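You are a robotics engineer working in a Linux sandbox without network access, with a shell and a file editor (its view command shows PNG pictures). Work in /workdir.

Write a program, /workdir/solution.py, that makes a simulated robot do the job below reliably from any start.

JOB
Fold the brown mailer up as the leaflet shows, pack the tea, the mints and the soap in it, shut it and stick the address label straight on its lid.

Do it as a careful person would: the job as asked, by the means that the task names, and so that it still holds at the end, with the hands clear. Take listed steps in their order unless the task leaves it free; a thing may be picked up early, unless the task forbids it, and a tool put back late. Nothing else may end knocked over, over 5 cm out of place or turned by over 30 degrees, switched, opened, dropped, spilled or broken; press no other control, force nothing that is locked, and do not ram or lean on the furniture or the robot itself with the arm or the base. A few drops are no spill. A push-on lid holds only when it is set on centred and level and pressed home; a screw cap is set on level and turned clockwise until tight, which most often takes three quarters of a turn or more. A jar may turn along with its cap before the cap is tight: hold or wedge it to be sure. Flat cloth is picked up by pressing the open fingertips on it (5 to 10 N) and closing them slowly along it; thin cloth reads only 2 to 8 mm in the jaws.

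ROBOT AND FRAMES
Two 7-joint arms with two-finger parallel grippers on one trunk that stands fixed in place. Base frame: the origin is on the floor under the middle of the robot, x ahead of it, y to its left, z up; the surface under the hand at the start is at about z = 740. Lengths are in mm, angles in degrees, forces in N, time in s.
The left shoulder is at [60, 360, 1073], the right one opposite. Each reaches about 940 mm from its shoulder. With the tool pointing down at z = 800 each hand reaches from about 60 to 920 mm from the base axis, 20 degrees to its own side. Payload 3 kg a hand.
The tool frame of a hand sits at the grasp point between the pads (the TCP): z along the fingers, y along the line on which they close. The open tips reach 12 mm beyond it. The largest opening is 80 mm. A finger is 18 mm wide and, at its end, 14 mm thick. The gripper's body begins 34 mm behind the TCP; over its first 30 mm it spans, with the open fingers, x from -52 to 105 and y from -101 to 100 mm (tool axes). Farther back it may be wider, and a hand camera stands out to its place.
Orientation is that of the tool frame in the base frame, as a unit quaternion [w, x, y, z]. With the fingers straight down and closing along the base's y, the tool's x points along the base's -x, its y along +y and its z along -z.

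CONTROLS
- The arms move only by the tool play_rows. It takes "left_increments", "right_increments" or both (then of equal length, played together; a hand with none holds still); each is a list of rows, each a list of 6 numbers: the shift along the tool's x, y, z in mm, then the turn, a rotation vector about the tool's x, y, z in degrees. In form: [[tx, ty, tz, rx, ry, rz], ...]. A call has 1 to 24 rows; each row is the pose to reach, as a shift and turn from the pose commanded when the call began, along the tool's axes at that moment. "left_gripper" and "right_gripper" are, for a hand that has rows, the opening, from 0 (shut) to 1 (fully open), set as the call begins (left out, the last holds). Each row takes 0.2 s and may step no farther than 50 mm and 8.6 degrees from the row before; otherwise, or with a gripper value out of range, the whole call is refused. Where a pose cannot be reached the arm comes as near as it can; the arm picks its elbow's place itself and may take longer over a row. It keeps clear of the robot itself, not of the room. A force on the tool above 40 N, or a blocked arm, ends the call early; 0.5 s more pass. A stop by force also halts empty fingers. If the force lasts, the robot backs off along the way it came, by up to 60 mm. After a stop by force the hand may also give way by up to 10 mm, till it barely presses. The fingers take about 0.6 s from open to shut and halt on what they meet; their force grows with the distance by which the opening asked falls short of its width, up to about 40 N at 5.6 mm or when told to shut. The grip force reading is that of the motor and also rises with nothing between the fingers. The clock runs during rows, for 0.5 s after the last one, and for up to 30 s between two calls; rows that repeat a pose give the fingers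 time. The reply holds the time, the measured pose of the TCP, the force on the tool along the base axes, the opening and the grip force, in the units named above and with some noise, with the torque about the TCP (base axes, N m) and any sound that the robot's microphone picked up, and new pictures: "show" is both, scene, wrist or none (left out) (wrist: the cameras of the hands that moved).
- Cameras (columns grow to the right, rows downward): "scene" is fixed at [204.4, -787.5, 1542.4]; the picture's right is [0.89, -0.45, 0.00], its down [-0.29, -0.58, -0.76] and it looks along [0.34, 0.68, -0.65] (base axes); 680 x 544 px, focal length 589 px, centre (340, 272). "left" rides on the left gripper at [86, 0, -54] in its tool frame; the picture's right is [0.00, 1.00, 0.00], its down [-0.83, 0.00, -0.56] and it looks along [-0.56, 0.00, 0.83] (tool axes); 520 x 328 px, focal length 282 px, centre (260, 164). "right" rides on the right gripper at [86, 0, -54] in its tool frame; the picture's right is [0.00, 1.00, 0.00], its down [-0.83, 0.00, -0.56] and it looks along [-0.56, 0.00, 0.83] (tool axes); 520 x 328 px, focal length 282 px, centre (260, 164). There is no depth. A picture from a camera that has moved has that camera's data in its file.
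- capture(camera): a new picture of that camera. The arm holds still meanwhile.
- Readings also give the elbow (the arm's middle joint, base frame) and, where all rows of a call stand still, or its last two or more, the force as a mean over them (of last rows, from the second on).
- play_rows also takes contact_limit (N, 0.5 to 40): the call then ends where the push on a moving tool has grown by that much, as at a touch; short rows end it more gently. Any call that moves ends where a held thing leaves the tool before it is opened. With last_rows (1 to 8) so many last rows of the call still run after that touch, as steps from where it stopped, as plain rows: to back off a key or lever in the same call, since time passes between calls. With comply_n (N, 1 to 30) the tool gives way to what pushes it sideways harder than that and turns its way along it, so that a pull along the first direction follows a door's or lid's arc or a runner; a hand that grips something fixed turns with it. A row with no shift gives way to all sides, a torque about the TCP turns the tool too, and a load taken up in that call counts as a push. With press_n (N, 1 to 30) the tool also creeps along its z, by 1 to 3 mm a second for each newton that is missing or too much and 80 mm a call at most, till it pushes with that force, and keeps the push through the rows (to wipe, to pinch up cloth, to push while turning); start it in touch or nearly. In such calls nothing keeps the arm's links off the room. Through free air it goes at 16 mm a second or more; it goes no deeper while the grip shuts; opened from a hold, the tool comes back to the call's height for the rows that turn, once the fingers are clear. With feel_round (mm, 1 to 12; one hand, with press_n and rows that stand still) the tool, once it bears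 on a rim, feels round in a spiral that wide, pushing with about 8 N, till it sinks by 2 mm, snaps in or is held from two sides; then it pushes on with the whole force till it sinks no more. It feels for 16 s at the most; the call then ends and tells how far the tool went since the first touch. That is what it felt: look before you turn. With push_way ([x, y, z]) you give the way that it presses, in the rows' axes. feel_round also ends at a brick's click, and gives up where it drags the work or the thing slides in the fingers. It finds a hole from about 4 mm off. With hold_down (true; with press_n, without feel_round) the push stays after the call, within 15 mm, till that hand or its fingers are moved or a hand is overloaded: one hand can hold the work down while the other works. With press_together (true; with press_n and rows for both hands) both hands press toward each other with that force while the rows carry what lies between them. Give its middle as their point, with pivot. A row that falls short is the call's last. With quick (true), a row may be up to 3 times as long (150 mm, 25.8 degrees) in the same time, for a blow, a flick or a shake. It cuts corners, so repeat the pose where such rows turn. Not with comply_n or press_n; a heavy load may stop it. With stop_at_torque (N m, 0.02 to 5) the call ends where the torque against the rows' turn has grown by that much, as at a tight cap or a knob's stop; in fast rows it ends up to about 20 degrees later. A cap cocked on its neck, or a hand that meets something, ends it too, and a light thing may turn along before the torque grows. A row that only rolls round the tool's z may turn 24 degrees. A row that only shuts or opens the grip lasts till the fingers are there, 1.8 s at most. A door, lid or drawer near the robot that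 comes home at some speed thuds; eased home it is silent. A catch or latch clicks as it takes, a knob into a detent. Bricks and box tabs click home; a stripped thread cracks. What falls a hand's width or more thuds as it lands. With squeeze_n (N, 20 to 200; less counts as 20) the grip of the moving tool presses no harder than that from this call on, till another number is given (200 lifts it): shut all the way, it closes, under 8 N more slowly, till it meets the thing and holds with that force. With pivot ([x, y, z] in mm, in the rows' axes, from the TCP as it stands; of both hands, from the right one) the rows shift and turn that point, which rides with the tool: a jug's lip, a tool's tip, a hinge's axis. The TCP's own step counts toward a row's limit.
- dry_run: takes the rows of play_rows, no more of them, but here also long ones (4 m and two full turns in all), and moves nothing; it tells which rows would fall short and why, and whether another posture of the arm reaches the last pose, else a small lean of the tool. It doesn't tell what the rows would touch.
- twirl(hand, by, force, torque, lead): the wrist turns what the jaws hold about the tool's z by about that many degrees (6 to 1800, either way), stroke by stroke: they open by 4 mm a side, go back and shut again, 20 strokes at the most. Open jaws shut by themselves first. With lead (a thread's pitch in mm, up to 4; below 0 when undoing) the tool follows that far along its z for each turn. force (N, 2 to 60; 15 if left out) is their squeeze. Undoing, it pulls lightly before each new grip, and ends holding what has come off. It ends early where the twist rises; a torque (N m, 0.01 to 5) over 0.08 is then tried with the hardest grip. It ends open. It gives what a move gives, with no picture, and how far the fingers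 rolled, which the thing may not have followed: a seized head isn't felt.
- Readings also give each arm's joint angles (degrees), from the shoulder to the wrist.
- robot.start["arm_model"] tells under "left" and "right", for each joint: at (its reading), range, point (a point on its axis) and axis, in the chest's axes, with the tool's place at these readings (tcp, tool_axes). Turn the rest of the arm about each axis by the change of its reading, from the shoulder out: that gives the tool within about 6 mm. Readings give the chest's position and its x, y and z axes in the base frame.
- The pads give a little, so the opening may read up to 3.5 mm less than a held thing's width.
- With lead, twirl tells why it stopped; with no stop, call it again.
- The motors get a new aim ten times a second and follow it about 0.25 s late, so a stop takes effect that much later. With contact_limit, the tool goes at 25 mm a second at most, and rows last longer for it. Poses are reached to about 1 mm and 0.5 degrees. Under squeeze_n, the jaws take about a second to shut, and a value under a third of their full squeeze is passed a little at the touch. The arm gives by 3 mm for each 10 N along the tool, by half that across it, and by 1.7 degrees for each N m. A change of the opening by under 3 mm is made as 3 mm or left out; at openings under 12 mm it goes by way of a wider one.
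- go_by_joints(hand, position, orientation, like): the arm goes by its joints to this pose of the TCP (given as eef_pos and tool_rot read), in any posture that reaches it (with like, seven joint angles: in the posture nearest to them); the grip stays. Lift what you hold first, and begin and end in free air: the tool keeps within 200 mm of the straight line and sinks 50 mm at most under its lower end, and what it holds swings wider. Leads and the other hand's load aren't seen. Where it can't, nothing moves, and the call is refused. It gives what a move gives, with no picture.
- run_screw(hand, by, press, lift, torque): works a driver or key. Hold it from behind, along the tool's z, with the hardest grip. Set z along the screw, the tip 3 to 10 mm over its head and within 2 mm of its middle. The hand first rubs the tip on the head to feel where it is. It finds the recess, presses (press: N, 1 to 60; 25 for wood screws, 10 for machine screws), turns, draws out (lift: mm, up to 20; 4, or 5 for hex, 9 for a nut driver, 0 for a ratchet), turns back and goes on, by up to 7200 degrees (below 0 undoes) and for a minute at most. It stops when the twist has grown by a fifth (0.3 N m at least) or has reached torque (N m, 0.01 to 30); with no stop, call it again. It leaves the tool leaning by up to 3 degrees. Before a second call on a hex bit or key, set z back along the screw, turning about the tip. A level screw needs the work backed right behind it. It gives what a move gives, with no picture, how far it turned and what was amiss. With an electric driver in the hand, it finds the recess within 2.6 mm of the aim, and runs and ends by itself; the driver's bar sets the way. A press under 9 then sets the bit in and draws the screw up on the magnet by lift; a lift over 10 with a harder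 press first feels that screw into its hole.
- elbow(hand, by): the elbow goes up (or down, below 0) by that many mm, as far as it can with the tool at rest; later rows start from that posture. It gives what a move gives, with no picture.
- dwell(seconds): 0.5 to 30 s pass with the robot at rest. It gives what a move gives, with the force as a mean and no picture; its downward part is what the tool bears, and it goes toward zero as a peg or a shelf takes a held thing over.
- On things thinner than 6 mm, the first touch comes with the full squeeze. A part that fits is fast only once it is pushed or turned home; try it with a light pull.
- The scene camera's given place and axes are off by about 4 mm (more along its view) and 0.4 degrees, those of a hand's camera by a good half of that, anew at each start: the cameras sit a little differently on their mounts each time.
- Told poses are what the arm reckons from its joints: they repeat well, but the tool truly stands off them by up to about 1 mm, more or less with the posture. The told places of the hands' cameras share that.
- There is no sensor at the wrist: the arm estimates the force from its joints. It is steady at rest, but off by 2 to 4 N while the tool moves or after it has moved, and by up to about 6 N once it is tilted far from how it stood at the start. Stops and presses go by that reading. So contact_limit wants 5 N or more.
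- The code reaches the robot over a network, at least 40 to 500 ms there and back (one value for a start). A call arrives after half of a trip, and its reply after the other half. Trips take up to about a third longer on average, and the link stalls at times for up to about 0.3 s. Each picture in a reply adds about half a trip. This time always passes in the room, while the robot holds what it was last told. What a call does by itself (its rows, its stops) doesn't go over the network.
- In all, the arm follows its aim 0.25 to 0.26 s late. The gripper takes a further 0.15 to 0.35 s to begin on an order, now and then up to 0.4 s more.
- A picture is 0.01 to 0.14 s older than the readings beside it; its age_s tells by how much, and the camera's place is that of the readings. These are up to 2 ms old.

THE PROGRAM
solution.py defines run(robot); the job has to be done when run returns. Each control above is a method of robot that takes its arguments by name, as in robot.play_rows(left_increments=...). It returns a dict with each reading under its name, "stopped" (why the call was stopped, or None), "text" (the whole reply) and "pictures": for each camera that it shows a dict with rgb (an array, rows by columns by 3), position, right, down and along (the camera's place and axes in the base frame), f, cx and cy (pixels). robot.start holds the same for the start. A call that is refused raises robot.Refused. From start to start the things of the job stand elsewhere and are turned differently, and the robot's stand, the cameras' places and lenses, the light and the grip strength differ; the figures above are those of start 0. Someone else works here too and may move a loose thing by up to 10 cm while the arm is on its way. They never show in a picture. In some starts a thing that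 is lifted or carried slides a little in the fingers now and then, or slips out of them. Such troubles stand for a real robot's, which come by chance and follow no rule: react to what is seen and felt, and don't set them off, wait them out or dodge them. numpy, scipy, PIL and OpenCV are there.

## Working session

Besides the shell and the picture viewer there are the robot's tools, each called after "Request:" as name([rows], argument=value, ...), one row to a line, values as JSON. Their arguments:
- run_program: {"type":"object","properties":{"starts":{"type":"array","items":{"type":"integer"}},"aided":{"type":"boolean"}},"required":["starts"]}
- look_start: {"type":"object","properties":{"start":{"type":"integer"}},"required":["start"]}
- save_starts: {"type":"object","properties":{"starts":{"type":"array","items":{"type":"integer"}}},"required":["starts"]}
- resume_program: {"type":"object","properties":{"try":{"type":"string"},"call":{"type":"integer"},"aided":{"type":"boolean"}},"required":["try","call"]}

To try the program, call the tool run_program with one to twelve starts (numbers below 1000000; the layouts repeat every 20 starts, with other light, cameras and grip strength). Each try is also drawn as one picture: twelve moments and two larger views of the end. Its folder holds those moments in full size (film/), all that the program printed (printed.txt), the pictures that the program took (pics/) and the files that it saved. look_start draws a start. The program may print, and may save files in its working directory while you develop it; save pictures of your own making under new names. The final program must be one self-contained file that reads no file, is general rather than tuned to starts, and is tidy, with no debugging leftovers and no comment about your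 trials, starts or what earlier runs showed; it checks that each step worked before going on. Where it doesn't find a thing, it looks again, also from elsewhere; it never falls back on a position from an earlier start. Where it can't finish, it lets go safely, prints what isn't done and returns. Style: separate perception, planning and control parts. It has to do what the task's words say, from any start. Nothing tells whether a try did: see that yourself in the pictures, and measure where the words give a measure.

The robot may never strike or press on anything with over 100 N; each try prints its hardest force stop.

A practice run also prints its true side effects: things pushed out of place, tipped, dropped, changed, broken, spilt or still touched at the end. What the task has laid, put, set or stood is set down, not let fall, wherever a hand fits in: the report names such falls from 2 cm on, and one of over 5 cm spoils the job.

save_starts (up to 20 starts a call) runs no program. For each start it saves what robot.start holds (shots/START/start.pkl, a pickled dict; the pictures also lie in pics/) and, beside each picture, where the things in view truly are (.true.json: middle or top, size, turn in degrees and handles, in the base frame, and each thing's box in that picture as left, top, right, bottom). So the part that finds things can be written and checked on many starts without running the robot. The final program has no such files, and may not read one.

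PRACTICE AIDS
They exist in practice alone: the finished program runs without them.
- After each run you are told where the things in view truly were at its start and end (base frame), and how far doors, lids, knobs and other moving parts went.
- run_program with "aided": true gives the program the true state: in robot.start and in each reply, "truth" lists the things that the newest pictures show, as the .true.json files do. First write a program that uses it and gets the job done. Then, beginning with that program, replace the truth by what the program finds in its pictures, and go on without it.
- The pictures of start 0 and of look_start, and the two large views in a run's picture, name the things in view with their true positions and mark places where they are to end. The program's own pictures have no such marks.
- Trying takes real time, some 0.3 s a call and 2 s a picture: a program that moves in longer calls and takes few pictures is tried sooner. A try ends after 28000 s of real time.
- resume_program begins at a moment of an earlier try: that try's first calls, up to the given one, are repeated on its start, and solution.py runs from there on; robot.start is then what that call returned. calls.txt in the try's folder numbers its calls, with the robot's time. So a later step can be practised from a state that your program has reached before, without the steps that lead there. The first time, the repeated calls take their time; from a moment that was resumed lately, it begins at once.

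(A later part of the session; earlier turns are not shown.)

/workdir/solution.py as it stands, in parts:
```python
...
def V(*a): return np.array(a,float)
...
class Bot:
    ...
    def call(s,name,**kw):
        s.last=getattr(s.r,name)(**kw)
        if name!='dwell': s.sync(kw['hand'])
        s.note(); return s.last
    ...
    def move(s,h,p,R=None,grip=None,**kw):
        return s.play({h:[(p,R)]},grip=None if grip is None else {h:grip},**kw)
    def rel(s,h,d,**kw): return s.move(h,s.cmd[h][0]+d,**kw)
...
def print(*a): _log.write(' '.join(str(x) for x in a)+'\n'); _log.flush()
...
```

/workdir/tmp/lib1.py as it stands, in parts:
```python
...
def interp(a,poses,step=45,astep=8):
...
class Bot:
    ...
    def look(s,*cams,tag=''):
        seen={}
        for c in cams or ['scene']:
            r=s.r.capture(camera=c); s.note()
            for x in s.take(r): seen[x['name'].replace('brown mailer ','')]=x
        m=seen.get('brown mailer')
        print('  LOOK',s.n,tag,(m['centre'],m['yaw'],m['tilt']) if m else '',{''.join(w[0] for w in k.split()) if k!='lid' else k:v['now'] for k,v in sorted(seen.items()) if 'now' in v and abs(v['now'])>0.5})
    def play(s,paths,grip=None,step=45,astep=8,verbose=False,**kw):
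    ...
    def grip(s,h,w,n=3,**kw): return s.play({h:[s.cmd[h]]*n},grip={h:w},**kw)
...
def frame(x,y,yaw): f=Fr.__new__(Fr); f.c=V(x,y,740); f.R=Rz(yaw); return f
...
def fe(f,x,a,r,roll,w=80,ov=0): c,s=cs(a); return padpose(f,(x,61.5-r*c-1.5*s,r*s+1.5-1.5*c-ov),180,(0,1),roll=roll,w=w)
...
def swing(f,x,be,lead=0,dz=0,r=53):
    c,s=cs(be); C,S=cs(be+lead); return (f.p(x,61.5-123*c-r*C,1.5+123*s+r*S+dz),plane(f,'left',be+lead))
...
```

Request:
resume_program(try="032_start9", call=42, aided=true)

```text
start 9: the program crashed; ended at 64 s after 1 calls; force stops 0; side effects: wo box front is still touched; picture: runs/033_start9/film.png
truly, at the start (base frame, mm): brown mailer middle [424.0, -83.0, 741.0], turned -100.0 degrees; tea middle [649.0, 225.0, 750.0], turned 138.0 degrees; brown mailer inside top [428.0, -83.0, 743.0], turned -100.0 degrees; mints middle [349.0, 289.0, 749.0], turned -126.0 degrees; soap middle [568.0, 356.0, 750.0], turned -34.0 degrees; address label middle [539.0, -387.0, 815.0], turned -125.0 degrees; brown mailer left inner wall middle [460.0, 121.0, 741.0], turned to 0.0 degrees (shut 90.0, open 0.0); brown mailer left wall top middle [453.0, 87.0, 741.0], turned to 0.0 degrees (shut 90.0, open 0.0); brown mailer left outer wall middle [447.0, 51.0, 741.0], turned to 0.0 degrees (shut 90.0, open 0.0); brown mailer left back ear middle [537.0, 27.0, 741.0], turned to 0.0 degrees (shut 90.0, open 0.0); brown mailer right lid wing middle [588.0, -229.0, 741.0], turned to 0.0 degrees (shut 90.0, open 0.0); brown mailer left front ear middle [354.0, 59.0, 741.0], turned to -0.0 degrees (shut 90.0, open 0.0); brown mailer lid middle [607.0, -115.0, 741.0], turned to -0.0 degrees (shut 90.0, open 0.0); brown mailer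 tuck flap middle [695.0, -130.0, 741.0], turned to -0.0 degrees (shut 90.0, open 0.0); label feeder middle [573.0, -411.0, 777.0], turned -125.0 degrees; brown mailer right back ear middle [493.0, -224.0, 741.0], turned to 0.0 degrees (shut 90.0, open 0.0)
truly, at the end (base frame, mm): brown mailer middle [540.0, -55.0, 785.0], turned -99.0 degrees; tea middle [649.0, 225.0, 750.0], turned 138.0 degrees; brown mailer inside top [538.0, -55.0, 781.0], turned -99.0 degrees; mints middle [349.0, 289.0, 749.0], turned -126.0 degrees; soap middle [568.0, 356.0, 750.0], turned -34.0 degrees; address label middle [539.0, -387.0, 815.0], turned -125.0 degrees; brown mailer left front ear middle [623.0, 61.0, 850.0], turned to 0.0 degrees (shut 90.0, open 0.0); brown mailer front wall middle [604.0, -65.0, 852.0], turned to -7.2 degrees (shut 90.0, open 0.0); brown mailer left outer wall middle [560.0, 79.0, 785.0], turned to -1.2 degrees (shut 90.0, open 0.0); brown mailer left lid wing middle [637.0, 47.0, 742.0], turned to 0.2 degrees (shut 90.0, open 0.0); brown mailer lid middle [619.0, -68.0, 742.0], turned to 0.7 degrees (shut 90.0, open 0.0); brown mailer left wall top middle [565.0, 115.0, 785.0], turned to -0.0 degrees (shut 90.0, open 0.0); brown mailer left back ear middle [546.0, 73.0, 742.0], turned to 0.0 degrees (shut 90.0, open 0.0); brown mailer back wall middle [528.0, -54.0, 742.0], turned to 136.1 degrees (shut 90.0, open 0.0); brown mailer tuck flap middle [707.0, -81.0, 742.0], turned to -0.0 degrees (shut 90.0, open 0.0); brown mailer left inner wall middle [570.0, 150.0, 786.0], turned to -0.0 degrees (shut 90.0, open 0.0)
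truly, parts that move: brown mailer left inner wall turns from 90 (shut) to 0 (open) degrees: 0 at the start, 0 to 0 on the way, -0 at the end; brown mailer left wall top turns from 90 (shut) to 0 (open) degrees: 0 at the start, 0 to 0 on the way, -0 at the end; brown mailer left outer wall turns from 90 (shut) to 0 (open) degrees: 0 at the start, -1.2 to 2 on the way, -1.2 at the end; brown mailer left back ear turns from 90 (shut) to 0 (open) degrees: 0 at the start, 0 to 0.1 on the way, 0 at the end; brown mailer right lid wing turns from 90 (shut) to 0 (open) degrees: 0 at the start, 0 to 0.1 on the way, 0.1 at the end; brown mailer left front ear turns from 90 (shut) to 0 (open) degrees: -0 at the start, -0 to -0 on the way, 0 at the end; brown mailer lid turns from 90 (shut) to 0 (open) degrees: -0 at the start, -0 to 0.7 on the way, 0.7 at the end; brown mailer tuck flap turns from 90 (shut) to 0 (open) degrees: -0 at the start, -0 to -0 on the way, -0 at the end
Traceback (most recent call last):
  File "solution.py", line 132, in run
    b.play({'left':[swing(f,X,a,128-a,dz=-4) for a in np.arange(133,143,3)]},verbose=True); b.look(tag='142')
    ~~~~~~^^^^^^^^^^^^^^^^^^^^^^^^^^^^^^^^^^^^^^^^^^^^^^^^^^^^^^^^^^^^^^^^^^^^^^^^^^^^^^^^
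  File "solution.py", line 65, in play
    raise RuntimeError('short')
RuntimeError: short
```

```bash
cd /workdir; cat runs/033*/log.txt | cut -c1-200
```

```text
   TXT ['left hand out of reach, approached as far as the arm can: row 3 (row 3: the arm is stretched; short by 6.0 mm and 0.0 degrees)']
   #43 left p=[628.6   5.3 866.8] err=[-9.3  0.6 11.8] rerr=[-0.2  0.3  0.2] F=[-1.4, 0.7, 7.0] w=2.9 g=30.6
```

```bash
cd /workdir; ./mk 032 42 <<'E'
def run(robot):
    b=Bot(robot); f=frame(437.5,-39.5,-99); X=-75
    b.play({'left':[swing(f,X,a,ps-a,dz=-4) for a,ps in ((132,125),(134,123),(136,121))]},verbose=True); b.look(tag='136')
    b.grip('left',24,n=5,verbose=True); b.look(tag='open')
    b.play({'left':[fe(f,X,a,166,np.interp(a,[130,160],[-30,-5]),24) for a in np.arange(132,151,3)]},verbose=True); b.grip('left',36); b.look(tag='150')
    b.play({'left':[fe(f,X,a,166,np.interp(a,[130,165],[-30,0]),36) for a in np.arange(150,166,3)]},verbose=True); b.look(tag='165')
    b.play({'left':[fe(f,X,a,166,0,36) for a in np.arange(166.5,178,1.5)]},verbose=True); b.look(tag='177')
    b.play({'left':[fe(f,X,a,np.interp(a,[90,170],[175,166]),0,36) for a in np.arange(170,69,-5)]},verbose=True); b.look(tag='back')
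E
python dev/fake.py 9
```

```text
calls 55 flagged 0
```

Request:
resume_program(try="032_start9", call=42, aided=true)

```text
start 9: the program ran to its end; ended at 82 s after 13 calls; force stops 0; side effects: wo box front is still touched; picture: runs/034_start9/film.png
truly, at the start (base frame, mm): brown mailer middle [424.0, -83.0, 741.0], turned -100.0 degrees; tea middle [649.0, 225.0, 750.0], turned 138.0 degrees; brown mailer inside top [428.0, -83.0, 743.0], turned -100.0 degrees; mints middle [349.0, 289.0, 749.0], turned -126.0 degrees; soap middle [568.0, 356.0, 750.0], turned -34.0 degrees; address label middle [539.0, -387.0, 815.0], turned -125.0 degrees; brown mailer left inner wall middle [460.0, 121.0, 741.0], turned to 0.0 degrees (shut 90.0, open 0.0); brown mailer left wall top middle [453.0, 87.0, 741.0], turned to 0.0 degrees (shut 90.0, open 0.0); brown mailer left outer wall middle [447.0, 51.0, 741.0], turned to 0.0 degrees (shut 90.0, open 0.0); brown mailer left back ear middle [537.0, 27.0, 741.0], turned to 0.0 degrees (shut 90.0, open 0.0); brown mailer right lid wing middle [588.0, -229.0, 741.0], turned to 0.0 degrees (shut 90.0, open 0.0); brown mailer left front ear middle [354.0, 59.0, 741.0], turned to -0.0 degrees (shut 90.0, open 0.0); brown mailer lid middle [607.0, -115.0, 741.0], turned to -0.0 degrees (shut 90.0, open 0.0); brown mailer tuck flap middle [695.0, -130.0, 741.0], turned to -0.0 degrees (shut 90.0, open 0.0); label feeder middle [573.0, -411.0, 777.0], turned -125.0 degrees; brown mailer right back ear middle [493.0, -224.0, 741.0], turned to 0.0 degrees (shut 90.0, open 0.0)
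truly, at the end (base frame, mm): brown mailer middle [430.0, -46.0, 796.0], turned -89.0 degrees; tea middle [649.0, 225.0, 750.0], turned 138.0 degrees; brown mailer inside top [429.0, -46.0, 791.0], turned -89.0 degrees; mints middle [349.0, 289.0, 749.0], turned -126.0 degrees; address label middle [539.0, -387.0, 815.0], turned -125.0 degrees; brown mailer left front ear middle [473.0, 82.0, 876.0], turned to 0.0 degrees (shut 90.0, open 0.0); brown mailer front wall middle [476.0, -45.0, 877.0], turned to 0.7 degrees (shut 90.0, open 0.0); brown mailer left outer wall middle [427.0, 90.0, 796.0], turned to -0.5 degrees (shut 90.0, open 0.0); brown mailer left lid wing middle [518.0, 72.0, 765.0], turned to 0.2 degrees (shut 90.0, open 0.0); brown mailer lid middle [520.0, -44.0, 764.0], turned to 22.8 degrees (shut 90.0, open 0.0); brown mailer left inner wall middle [425.0, 161.0, 796.0], turned to -0.0 degrees (shut 90.0, open 0.0); brown mailer left back ear middle [428.0, 81.0, 742.0], turned to 0.6 degrees (shut 90.0, open 0.0); brown mailer tuck flap middle [602.0, -43.0, 798.0], turned to 0.1 degrees (shut 90.0, open 0.0); brown mailer back wall middle [432.0, -46.0, 742.0], turned to 118.8 degrees (shut 90.0, open 0.0); label feeder middle [573.0, -411.0, 777.0], turned -125.0 degrees; brown mailer right inner wall middle [433.0, -253.0, 796.0], turned to 0.0 degrees (shut 90.0, open 0.0)
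truly, parts that move: brown mailer left inner wall turns from 90 (shut) to 0 (open) degrees: 0 at the start, 0 to 0 on the way, -0 at the end; brown mailer left wall top turns from 90 (shut) to 0 (open) degrees: 0 at the start, 0 to 0 on the way, -0 at the end; brown mailer left outer wall turns from 90 (shut) to 0 (open) degrees: 0 at the start, -0.9 to 0 on the way, -0.5 at the end; brown mailer left back ear turns from 90 (shut) to 0 (open) degrees: 0 at the start, -10.9 to 0.6 on the way, 0.6 at the end; brown mailer right lid wing turns from 90 (shut) to 0 (open) degrees: 0 at the start, 0 to 0.1 on the way, 0.1 at the end; brown mailer left front ear turns from 90 (shut) to 0 (open) degrees: -0 at the start, -0 to -0 on the way, 0 at the end; brown mailer lid turns from 90 (shut) to 0 (open) degrees: -0 at the start, -0 to 56.3 on the way, 22.8 at the end; brown mailer tuck flap turns from 90 (shut) to 0 (open) degrees: -0 at the start, -0 to 0.5 on the way, 0.1 at the end
```

```bash
cd /workdir; cat runs/034*/log.txt | cut -c1-200
```

```text
   #43 left p=[623.8   5.1 871.3] err=[-0.5 -1.7  2.9] rerr=[-0.1  0.8 -0. ] F=[-3.3, -1.2, 5.7] w=3.0 g=30.6
  LOOK 44 136 ([540.0, -56.0, 785.0], -99.0, 136) {'bw': 135.5, 'fw': -12.4}
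   #45 left p=[623.1   5.3 872.3] err=[-1.2 -1.5  3.9] rerr=[0.  1.2 0. ] F=[0.5, -0.9, 1.7] w=24.1 g=0.2
  LOOK 46 open ([535.0, -55.0, 792.0], -99.0, 128) {'bw': 126.7, 'fw': 1.8, 'lid': 1.8}
   #47 left p=[666.3  -1.5 838.6] err=[ 0.8 -1.8  3.7] rerr=[-0.2  0.3 -0.2] F=[0.8, -0.5, 7.9] w=24.4 g=1.7
  LOOK 49 150 ([557.0, -56.0, 787.0], -101.0, 149) {'bw': 137.6, 'fw': 2.8, 'lbe': -3.4, 'low': -0.9, 'lid': 10.9}
   #50 left p=[687.   -4.8 801. ] err=[ 1.3 -1.9  2.9] rerr=[ 0.2  0.1 -0.2] F=[2.5, -0.6, 3.8] w=37.8 g=4.0
  LOOK 51 165 ([570.0, -60.0, 784.0], -99.0, 178) {'bw': 140.0, 'fw': -0.8, 'lbe': -6.6, 'low': -0.6, 'lid': 37.7}
   #52 left p=[692.4  -5.8 768.2] err=[ 1.  -2.   4.3] rerr=[ 0.2  0.3 -0.2] F=[0.5, 0.2, 9.7] w=36.7 g=1.4
  LOOK 53 177 ([578.0, -61.0, 777.0], -99.0, 162) {'bw': 141.3, 'fw': -5.3, 'lbe': -10.9, 'low': -0.6, 'lid': 56.3}
   #54 left p=[467.4  31.5 918.5] err=[ 0.2 -0.2  0.9] rerr=[-0.1 -0.4 -0.1] F=[0.5, -1.1, 2.9] w=36.7 g=0.5
  LOOK 55 back ([430.0, -46.0, 796.0], -89.0, 119) {'bw': 118.8, 'fw': 0.7, 'lbe': 0.6, 'lid': 22.8}
```

```bash
cd /workdir; ls runs/034*/film runs/034*/pics; cat tmp/mont.py
```

```text
runs/034_start9/film:
00_63s.png
01_63s.png
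02_63s.png
03_64s.png
04_68s.png
05_72s.png
06_72s.png
07_74s.png
08_77s.png
09_82s.png
10_82s.png
11_82s.png

runs/034_start9/pics:
054_scene.json
054_scene.png
056_scene.json
056_scene.png
058_scene.json
058_scene.png
061_scene.json
061_scene.png
063_scene.json
063_scene.png
065_scene.json
065_scene.png
067_scene.json
067_scene.png
import sys
from PIL import Image, ImageDraw
def mont(files,out,cols=2,scale=1.0,label=True):
    ims=[Image.open(f).convert('RGB') for f in files]
    ims=[i.resize((int(i.width*scale),int(i.height*scale)),Image.LANCZOS) for i in ims]
    w=max(i.width for i in ims);h=max(i.height for i in ims)
    W=Image.new('RGB',(w*cols,h*((len(ims)+cols-1)//cols)))
    for k,i in enumerate(ims):
        if label: ImageDraw.Draw(i).text((3,3),files[k].split('/')[-1],fill=(255,255,0))
        W.paste(i,((k%cols)*w,(k//cols)*h))
    W.save(out)
if __name__=='__main__':
    mont(sys.argv[4:],sys.argv[1],int(sys.argv[2]),float(sys.argv[3]))
```

View /workdir/runs/034_start9/film.png

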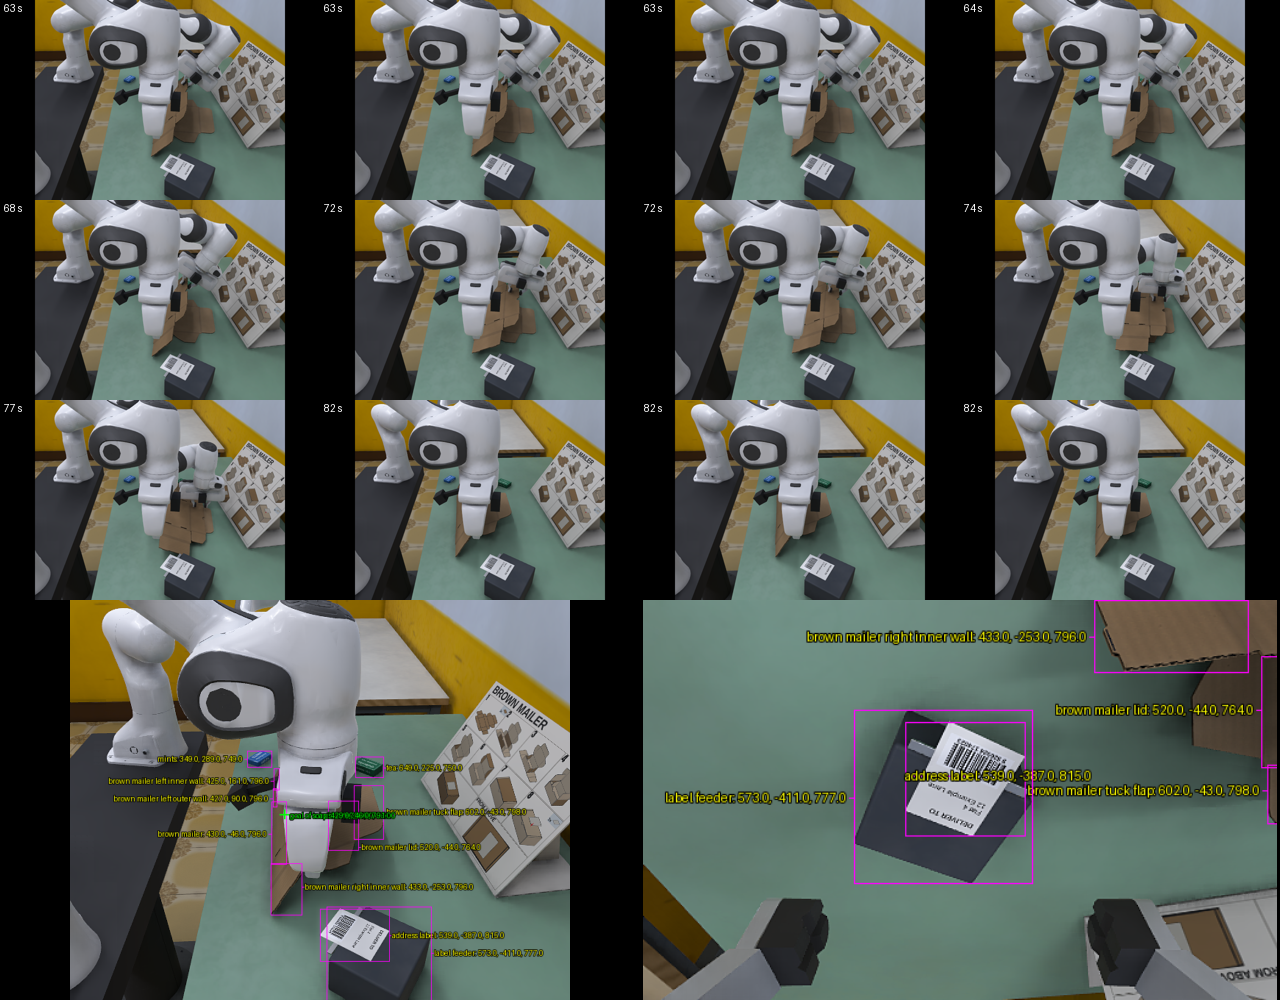

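```bash
cd /workdir; cat mk; cat tmp/lib1.py
```

```text
#!/bin/bash
# usage: ./mk [RUN CALL] < body.py
cd /workdir; cat tmp/lib1.py > solution.py
if [ -n "$1" ]; then echo "RESUME=$(grep -h "^($2, " runs/$1*/state.txt)" >> solution.py; fi
cat >> solution.py
import numpy as np, math
from scipy.spatial.transform import Rotation as Rot
RESUME=None
def q2R(q): return Rot.from_quat([q[1],q[2],q[3],q[0]]).as_matrix()
def unit(v): v=np.asarray(v,float); return v/np.linalg.norm(v)
def Rz(d): return Rot.from_euler('z',d,degrees=True).as_matrix()
def Rx(d): return Rot.from_euler('x',d,degrees=True).as_matrix()
def Ry(d): return Rot.from_euler('y',d,degrees=True).as_matrix()
DOWN=np.array([[-1,0,0],[0,1,0],[0,0,-1.]])
def V(*a): return np.array(a,float)
def interp(a,poses,step=45,astep=8):
    out=[]; p0,R0=a
    for p,R in poses:
        p=np.asarray(p,float); R=R0 if R is None else R
        rv=Rot.from_matrix(R0.T@R).as_rotvec()
        n=max(1,math.ceil(np.linalg.norm(p-p0)/step),math.ceil(np.degrees(np.linalg.norm(rv))/astep))
        out+=[(p0+(p-p0)*i/n,R0@Rot.from_rotvec(rv*i/n).as_matrix()) for i in range(1,n+1)]
        p0,R0=p,R
    return out
class Bot:
    def __init__(s,robot):
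        s.r=robot; s.last=robot.start; s.cmd={}; s.T={}; s.n=RESUME[0] if RESUME else 0
        for h in('left','right'):
            if RESUME: s.cmd[h]=tuple(np.array(x) for x in RESUME[1][h])
            else: s.sync(h)
        s.take(robot.start)
    def note(s):
        s.n+=1
        with open('state.txt','a') as o: o.write(repr((s.n,{h:[x.round(6).tolist() for x in s.cmd[h]] for h in s.cmd},{h:list(s.last[h+'_joint angles']) for h in s.cmd}))+'\n')
    def call(s,name,**kw):
        s.last=getattr(s.r,name)(**kw)
        if name!='dwell': s.sync(kw['hand'])
        s.note(); return s.last
    def meas(s,h): return (np.array(s.last[h+'_eef_pos'],float),q2R(s.last[h+'_tool_rot']))
    def sync(s,h): s.cmd[h]=s.meas(h)
    def take(s,r):
        t=r.get('truth') or []
        t=t['things'] if isinstance(t,dict) else t
        for x in t: s.T[x['name'].replace('brown mailer ','')]=x
        return t
    def look(s,*cams,tag=''):
        seen={}
        for c in cams or ['scene']:
            r=s.r.capture(camera=c); s.note()
            for x in s.take(r): seen[x['name'].replace('brown mailer ','')]=x
        m=seen.get('brown mailer')
        print('  LOOK',s.n,tag,(m['centre'],m['yaw'],m['tilt']) if m else '',{''.join(w[0] for w in k.split()) if k!='lid' else k:v['now'] for k,v in sorted(seen.items()) if 'now' in v and abs(v['now'])>0.5})
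    def play(s,paths,grip=None,step=45,astep=8,verbose=False,**kw):
        P={h:interp(s.cmd[h],p,step,astep) for h,p in paths.items()}
        n=max(len(p) for p in P.values())
        for h in P: P[h]+=[P[h][-1]]*(n-len(P[h]))
        for i in range(0,n,24):
            a={}
            for h in P:
                p0,R0=s.cmd[h]
                a[h+'_increments']=[[float(v) for v in list(R0.T@(p-p0))+list(Rot.from_matrix(R0.T@R).as_rotvec(degrees=True))] for p,R in P[h][i:i+24]]
                if grip and h in grip and i==0: a[h+'_gripper']=grip[h]/80
            s.last=s.r.play_rows(**a,**kw)
            for h in P: s.cmd[h]=P[h][i:i+24][-1]
            s.note()
            extra=[l for l in s.last['text'].split('\n') if not l.startswith(('time','left_','right_','chest','left joints','right joints','stops so far'))]
            if extra: print('   TXT',extra)
            if 'out of reach' in s.last['text'] or (s.last['stopped'] and 'contact_limit' not in kw):
                for h in P: s.rep(h)
                raise RuntimeError('short')
            if s.last['stopped']:
                for h in P: s.sync(h)
                break
        if verbose:
            for h in P: s.rep(h)
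        return s.last
    def rep(s,h,tag=''):
        p,R=s.meas(h); c,Rc=s.cmd[h]
        print(f"  {tag} #{s.n} {h} p={p} err={np.round(p-c,1)} rerr={np.round(Rot.from_matrix(R@Rc.T).as_rotvec(degrees=True),1)} F={s.last[h+'_wrist_force']} w={s.last[h+'_grip_width']} g={s.last[h+'_grip_force']}")
    def move(s,h,p,R=None,grip=None,**kw):
        return s.play({h:[(p,R)]},grip=None if grip is None else {h:grip},**kw)
    def rel(s,h,d,**kw): return s.move(h,s.cmd[h][0]+d,**kw)
    def grip(s,h,w,n=3,**kw): return s.play({h:[s.cmd[h]]*n},grip={h:w},**kw)
def about(pose,c,Rm):
    p,R=pose; return (c+Rm@(p-c),Rm@R)
def cs(a): return math.cos(math.radians(a)),math.sin(math.radians(a))
class Fr:
    def __init__(s,b):
        m=b.T['brown mailer']; s.c=V(m['centre'][0],m['centre'][1],740); s.R=Rz(m['yaw'])
    def p(s,x,y,z): return s.c+s.R@V(x,y,z)
    def o(s,az,lean=0,roll=0):
        """camera side toward blank azimuth az; lean>0: tip toward the camera side; roll>0: tip toward tool +y"""
        return s.R@Rz(az+180)@Ry(lean)@Rx(roll)@DOWN
def zs(b): return {''.join(w[0] for w in k.split()):v['centre'][2] for k,v in b.T.items() if 'now' in v and v['centre'][2]>742}
def padpose(f,tip,az,push,w=80,roll=2.5,lean=0):
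    """pose with the tip corner of the trailing pad at blank point tip; push = blank direction in which that pad faces"""
    R=f.o(az,lean); d=f.R@V(*push,0); sg=-1 if R[:,1]@d>0 else 1
    R=R@Rx(roll*sg)
    return f.p(*tip)-R@V(0,sg*w/2,12.2),R
_log=open('log.txt','w')
def print(*a): _log.write(' '.join(str(x) for x in a)+'\n'); _log.flush()
def hold(b,f,h,x,y,R,depth=8,w=80):
    b.move(h,f.p(x,y,110),R,grip=w); b.move(h,f.p(x,y,30)); b.move(h,f.p(x,y,18))
    b.move(h,f.p(x,y,15.2-depth),step=1.2,verbose=True)
def ang(b,k): return b.T[k]['now']
def frame(x,y,yaw): f=Fr.__new__(Fr); f.c=V(x,y,740); f.R=Rz(yaw); return f
def plane(f,h,ps,az=None):
    """closing along blank y, fingers along a panel at angle ps from the front"""
    return padpose(f,(0,0,0),(180 if h=='left' else 0) if az is None else az,(0,1),roll=90-ps)[1]
def drag(b,f,g,h='right'):
    az=0 if h=='right' else 180
    hold(b,f,h,0,20,f.o(az),depth=3)
    b.move(h,g.p(0,20,12.2),g.o(az),step=6,astep=2,verbose=True); b.rel(h,V(0,0,60))
def fe(f,x,a,r,roll,w=80,ov=0): c,s=cs(a); return padpose(f,(x,61.5-r*c-1.5*s,r*s+1.5-1.5*c-ov),180,(0,1),roll=roll,w=w)
def press_back(b,f,x):
    b.move('right',f.p(x,90,30)); b.move('right',f.p(x,90,19)); b.move('right',f.p(x,86,10),step=1.2,verbose=True)
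def pass1(b,f):
    e=lambda a,r,roll:fe(f,-25,a,r,roll,ov=-0.6)
    p,R=e(0,195,2.5); RH=f.o(-90,35)
    b.play({'right':[(f.p(-15,90,80),RH)]},grip={'right':80})
    press_back(b,f,-15)
    goj(b,'left',p+V(0,100,130),R,[-16,27,61,139,-47,35,-7]); b.play({'left':[(p+V(0,0,60),R)]},grip={'left':80})
    b.move('left',p+V(0,0,20)); b.move('left',p+V(0,0,4))
    b.move('left',e(0,191,2.5)[0]-V(0,0,0.7),step=1,verbose=True)
    b.move('left',e(0,180.5,2.5)[0]-V(0,0,0.7),step=1,verbose=True)
    ro=lambda a:min(2.5+a,15)
    b.play({'left':[e(a,180.5,ro(a)) for a in (0,.5,1,2,3,4,5.5,7,8.5,10,*range(12,41,2))]},verbose=True); b.look(tag='40')
    b.play({'left':[e(a,np.interp(a,[14,22,40],[196,184,180.5]),ro(a)) for a in np.arange(38,13,-2)]},verbose=True); b.look(tag='free')
def swing(f,x,be,lead=0,dz=0,r=53):
    c,s=cs(be); C,S=cs(be+lead); return (f.p(x,61.5-123*c-r*C,1.5+123*s+r*S+dz),plane(f,'left',be+lead))
def R2q(R): x,y,z,w=Rot.from_matrix(R).as_quat(); return [float(w),float(x),float(y),float(z)]
def goj(b,h,p,R,like):
    b.call('go_by_joints',hand=h,position=[float(v) for v in p],orientation=R2q(R),like=[float(v) for v in like]); b.cmd[h]=b.meas(h)
```

```bash
cd /workdir; cat tmp/body.py; ls runs; cat runs/034*/log.txt; cat runs/034*/calls.txt | tail -30
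```

```text
def run(robot):
    b=Bot(robot); b.look(); f=Fr(b); g=frame(440,-20,-90)
    b.move('left',V(450,400,1000))
    drag(b,f,g); b.look(tag='dragged'); f=Fr(b) if b.T['brown mailer']['yaw']!=-100 else g
    pass1(b,f); f.c=f.p(0,3,0); X=-75
    b.play({'right':[(f.p(-15,90,26),None),(f.p(55,90,26),None)]}); press_back(b,f,55)
    b.play({'left':[fe(f,X,14,215,25,44),fe(f,X,5,215,25,44),fe(f,X,5,176,25,44)]},grip={'left':44})
    b.play({'left':[fe(f,X,a,np.interp(a,[10,55],[176,168]),25,44) for a in np.arange(10,56,5)]},verbose=True); b.look(tag='55')
    b.play({'left':[swing(f,X,60,4)]}); b.grip('left',0,n=5,verbose=True); b.look(tag='pinched')
    b.play({'left':[swing(f,X,a,4,dz=-np.interp(a,[58,74],[0,5])) for a in np.arange(62,75,4)]},verbose=True); b.look(tag='74')
    b.play({'right':[(f.p(55,100,30),None),(f.p(150,170,90),None),(f.p(330,100,250),f.o(-90))]}); b.rep('left'); b.look(tag='holder gone')
    b.play({'left':[swing(f,X,a,4,dz=-5) for a in np.arange(78,103,4)]},verbose=True); b.look(tag='102')
    b.play({'left':[swing(f,X,a,4-(a-102)/4,dz=-5) for a in np.arange(106,131,4)]},verbose=True); b.look(tag='130')
002_start11
003_start2
004_start13
005_start13
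006_start13
007_start13
008_start13
009_start13
010_start11
011_start11
012_start11
013_start13
014_start13
015_start9
016_start9
017_start9
018_start9
019_start9
020_start9
021_start9
022_start9
023_start9
024_start9
025_start9
026_start9
027_start9
028_start9
029_start9
030_start9
031_start9
032_start9
033_start9
034_start9
   #43 left p=[623.8   5.1 871.3] err=[-0.5 -1.7  2.9] rerr=[-0.1  0.8 -0. ] F=[-3.3, -1.2, 5.7] w=3.0 g=30.6
  LOOK 44 136 ([540.0, -56.0, 785.0], -99.0, 136) {'bw': 135.5, 'fw': -12.4}
   #45 left p=[623.1   5.3 872.3] err=[-1.2 -1.5  3.9] rerr=[0.  1.2 0. ] F=[0.5, -0.9, 1.7] w=24.1 g=0.2
  LOOK 46 open ([535.0, -55.0, 792.0], -99.0, 128) {'bw': 126.7, 'fw': 1.8, 'lid': 1.8}
   #47 left p=[666.3  -1.5 838.6] err=[ 0.8 -1.8  3.7] rerr=[-0.2  0.3 -0.2] F=[0.8, -0.5, 7.9] w=24.4 g=1.7
  LOOK 49 150 ([557.0, -56.0, 787.0], -101.0, 149) {'bw': 137.6, 'fw': 2.8, 'lbe': -3.4, 'low': -0.9, 'lid': 10.9}
   #50 left p=[687.   -4.8 801. ] err=[ 1.3 -1.9  2.9] rerr=[ 0.2  0.1 -0.2] F=[2.5, -0.6, 3.8] w=37.8 g=4.0
  LOOK 51 165 ([570.0, -60.0, 784.0], -99.0, 178) {'bw': 140.0, 'fw': -0.8, 'lbe': -6.6, 'low': -0.6, 'lid': 37.7}
   #52 left p=[692.4  -5.8 768.2] err=[ 1.  -2.   4.3] rerr=[ 0.2  0.3 -0.2] F=[0.5, 0.2, 9.7] w=36.7 g=1.4
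  LOOK 53 177 ([578.0, -61.0, 777.0], -99.0, 162) {'bw': 141.3, 'fw': -5.3, 'lbe': -10.9, 'low': -0.6, 'lid': 56.3}
   #54 left p=[467.4  31.5 918.5] err=[ 0.2 -0.2  0.9] rerr=[-0.1 -0.4 -0.1] F=[0.5, -1.1, 2.9] w=36.7 g=0.5
  LOOK 55 back ([430.0, -46.0, 796.0], -89.0, 119) {'bw': 118.8, 'fw': 0.7, 'lbe': 0.6, 'lid': 22.8}
26 43.7 s play_rows
27 44.5 s play_rows
28 46.9 s play_rows
29 48.3 s play_rows
30 51.0 s play_rows
31 51.0 s capture
32 51.9 s play_rows
33 54.1 s play_rows
34 54.2 s capture
35 55.7 s play_rows
36 55.8 s capture
37 58.6 s play_rows
38 58.7 s capture
39 60.8 s play_rows
40 60.9 s capture
41 63.0 s play_rows
42 63.1 s capture
43 64.3 s play_rows
44 64.5 s capture
45 67.4 s play_rows
46 67.5 s capture
47 69.6 s play_rows
48 72.0 s play_rows
49 72.2 s capture
50 74.0 s play_rows
51 74.1 s capture
52 76.4 s play_rows
53 76.5 s capture
54 81.4 s play_rows
55 81.5 s capture
```

```bash
cd /workdir; ./mk 034 55 <<'E'
def run(robot):
    b=Bot(robot)
    b.rel('left',V(-15,0,70)); b.look(tag='lifted')
    b.move('right',V(450,-450,1100)); 
    b.call('dwell',seconds=5); b.look('scene','left',tag='later')
    for k,v in b.T.items(): print(k,v)
E
cat runs/034*/solution.py | tail -20
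```

```text
    b.move('left',p+V(0,0,20)); b.move('left',p+V(0,0,4))
    b.move('left',e(0,191,2.5)[0]-V(0,0,0.7),step=1,verbose=True)
    b.move('left',e(0,180.5,2.5)[0]-V(0,0,0.7),step=1,verbose=True)
    ro=lambda a:min(2.5+a,15)
    b.play({'left':[e(a,180.5,ro(a)) for a in (0,.5,1,2,3,4,5.5,7,8.5,10,*range(12,41,2))]},verbose=True); b.look(tag='40')
    b.play({'left':[e(a,np.interp(a,[14,22,40],[196,184,180.5]),ro(a)) for a in np.arange(38,13,-2)]},verbose=True); b.look(tag='free')
def swing(f,x,be,lead=0,dz=0,r=53):
    c,s=cs(be); C,S=cs(be+lead); return (f.p(x,61.5-123*c-r*C,1.5+123*s+r*S+dz),plane(f,'left',be+lead))
def R2q(R): x,y,z,w=Rot.from_matrix(R).as_quat(); return [float(w),float(x),float(y),float(z)]
def goj(b,h,p,R,like):
    b.call('go_by_joints',hand=h,position=[float(v) for v in p],orientation=R2q(R),like=[float(v) for v in like]); b.cmd[h]=b.meas(h)
RESUME=(42, {'left': [[619.031465, 7.628779, 873.051149], [[0.156434, 0.788803, -0.594406], [0.987688, -0.124934, 0.094145], [-0.0, -0.601815, -0.798636]]], 'right': [[484.108526, -381.049902, 990.0], [[-0.987688, 0.156434, -0.0], [0.156434, 0.987688, 0.0], [0.0, 0.0, -1.0]]]}, {'left': [1.8, 81.8, 73.8, 45.9, -49.6, 113.7, -49.8], 'right': [5.8, -14.8, -8.7, 147.7, -3.1, 47.0, 8.6]})
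def run(robot):
    b=Bot(robot); f=frame(437.5,-39.5,-99); X=-75
    b.play({'left':[swing(f,X,a,ps-a,dz=-4) for a,ps in ((132,125),(134,123),(136,121))]},verbose=True); b.look(tag='136')
    b.grip('left',24,n=5,verbose=True); b.look(tag='open')
    b.play({'left':[fe(f,X,a,166,np.interp(a,[130,160],[-30,-5]),24) for a in np.arange(132,151,3)]},verbose=True); b.grip('left',36); b.look(tag='150')
    b.play({'left':[fe(f,X,a,166,np.interp(a,[130,165],[-30,0]),36) for a in np.arange(150,166,3)]},verbose=True); b.look(tag='165')
    b.play({'left':[fe(f,X,a,166,0,36) for a in np.arange(166.5,178,1.5)]},verbose=True); b.look(tag='177')
    b.play({'left':[fe(f,X,a,np.interp(a,[90,170],[175,166]),0,36) for a in np.arange(170,69,-5)]},verbose=True); b.look(tag='back')
```

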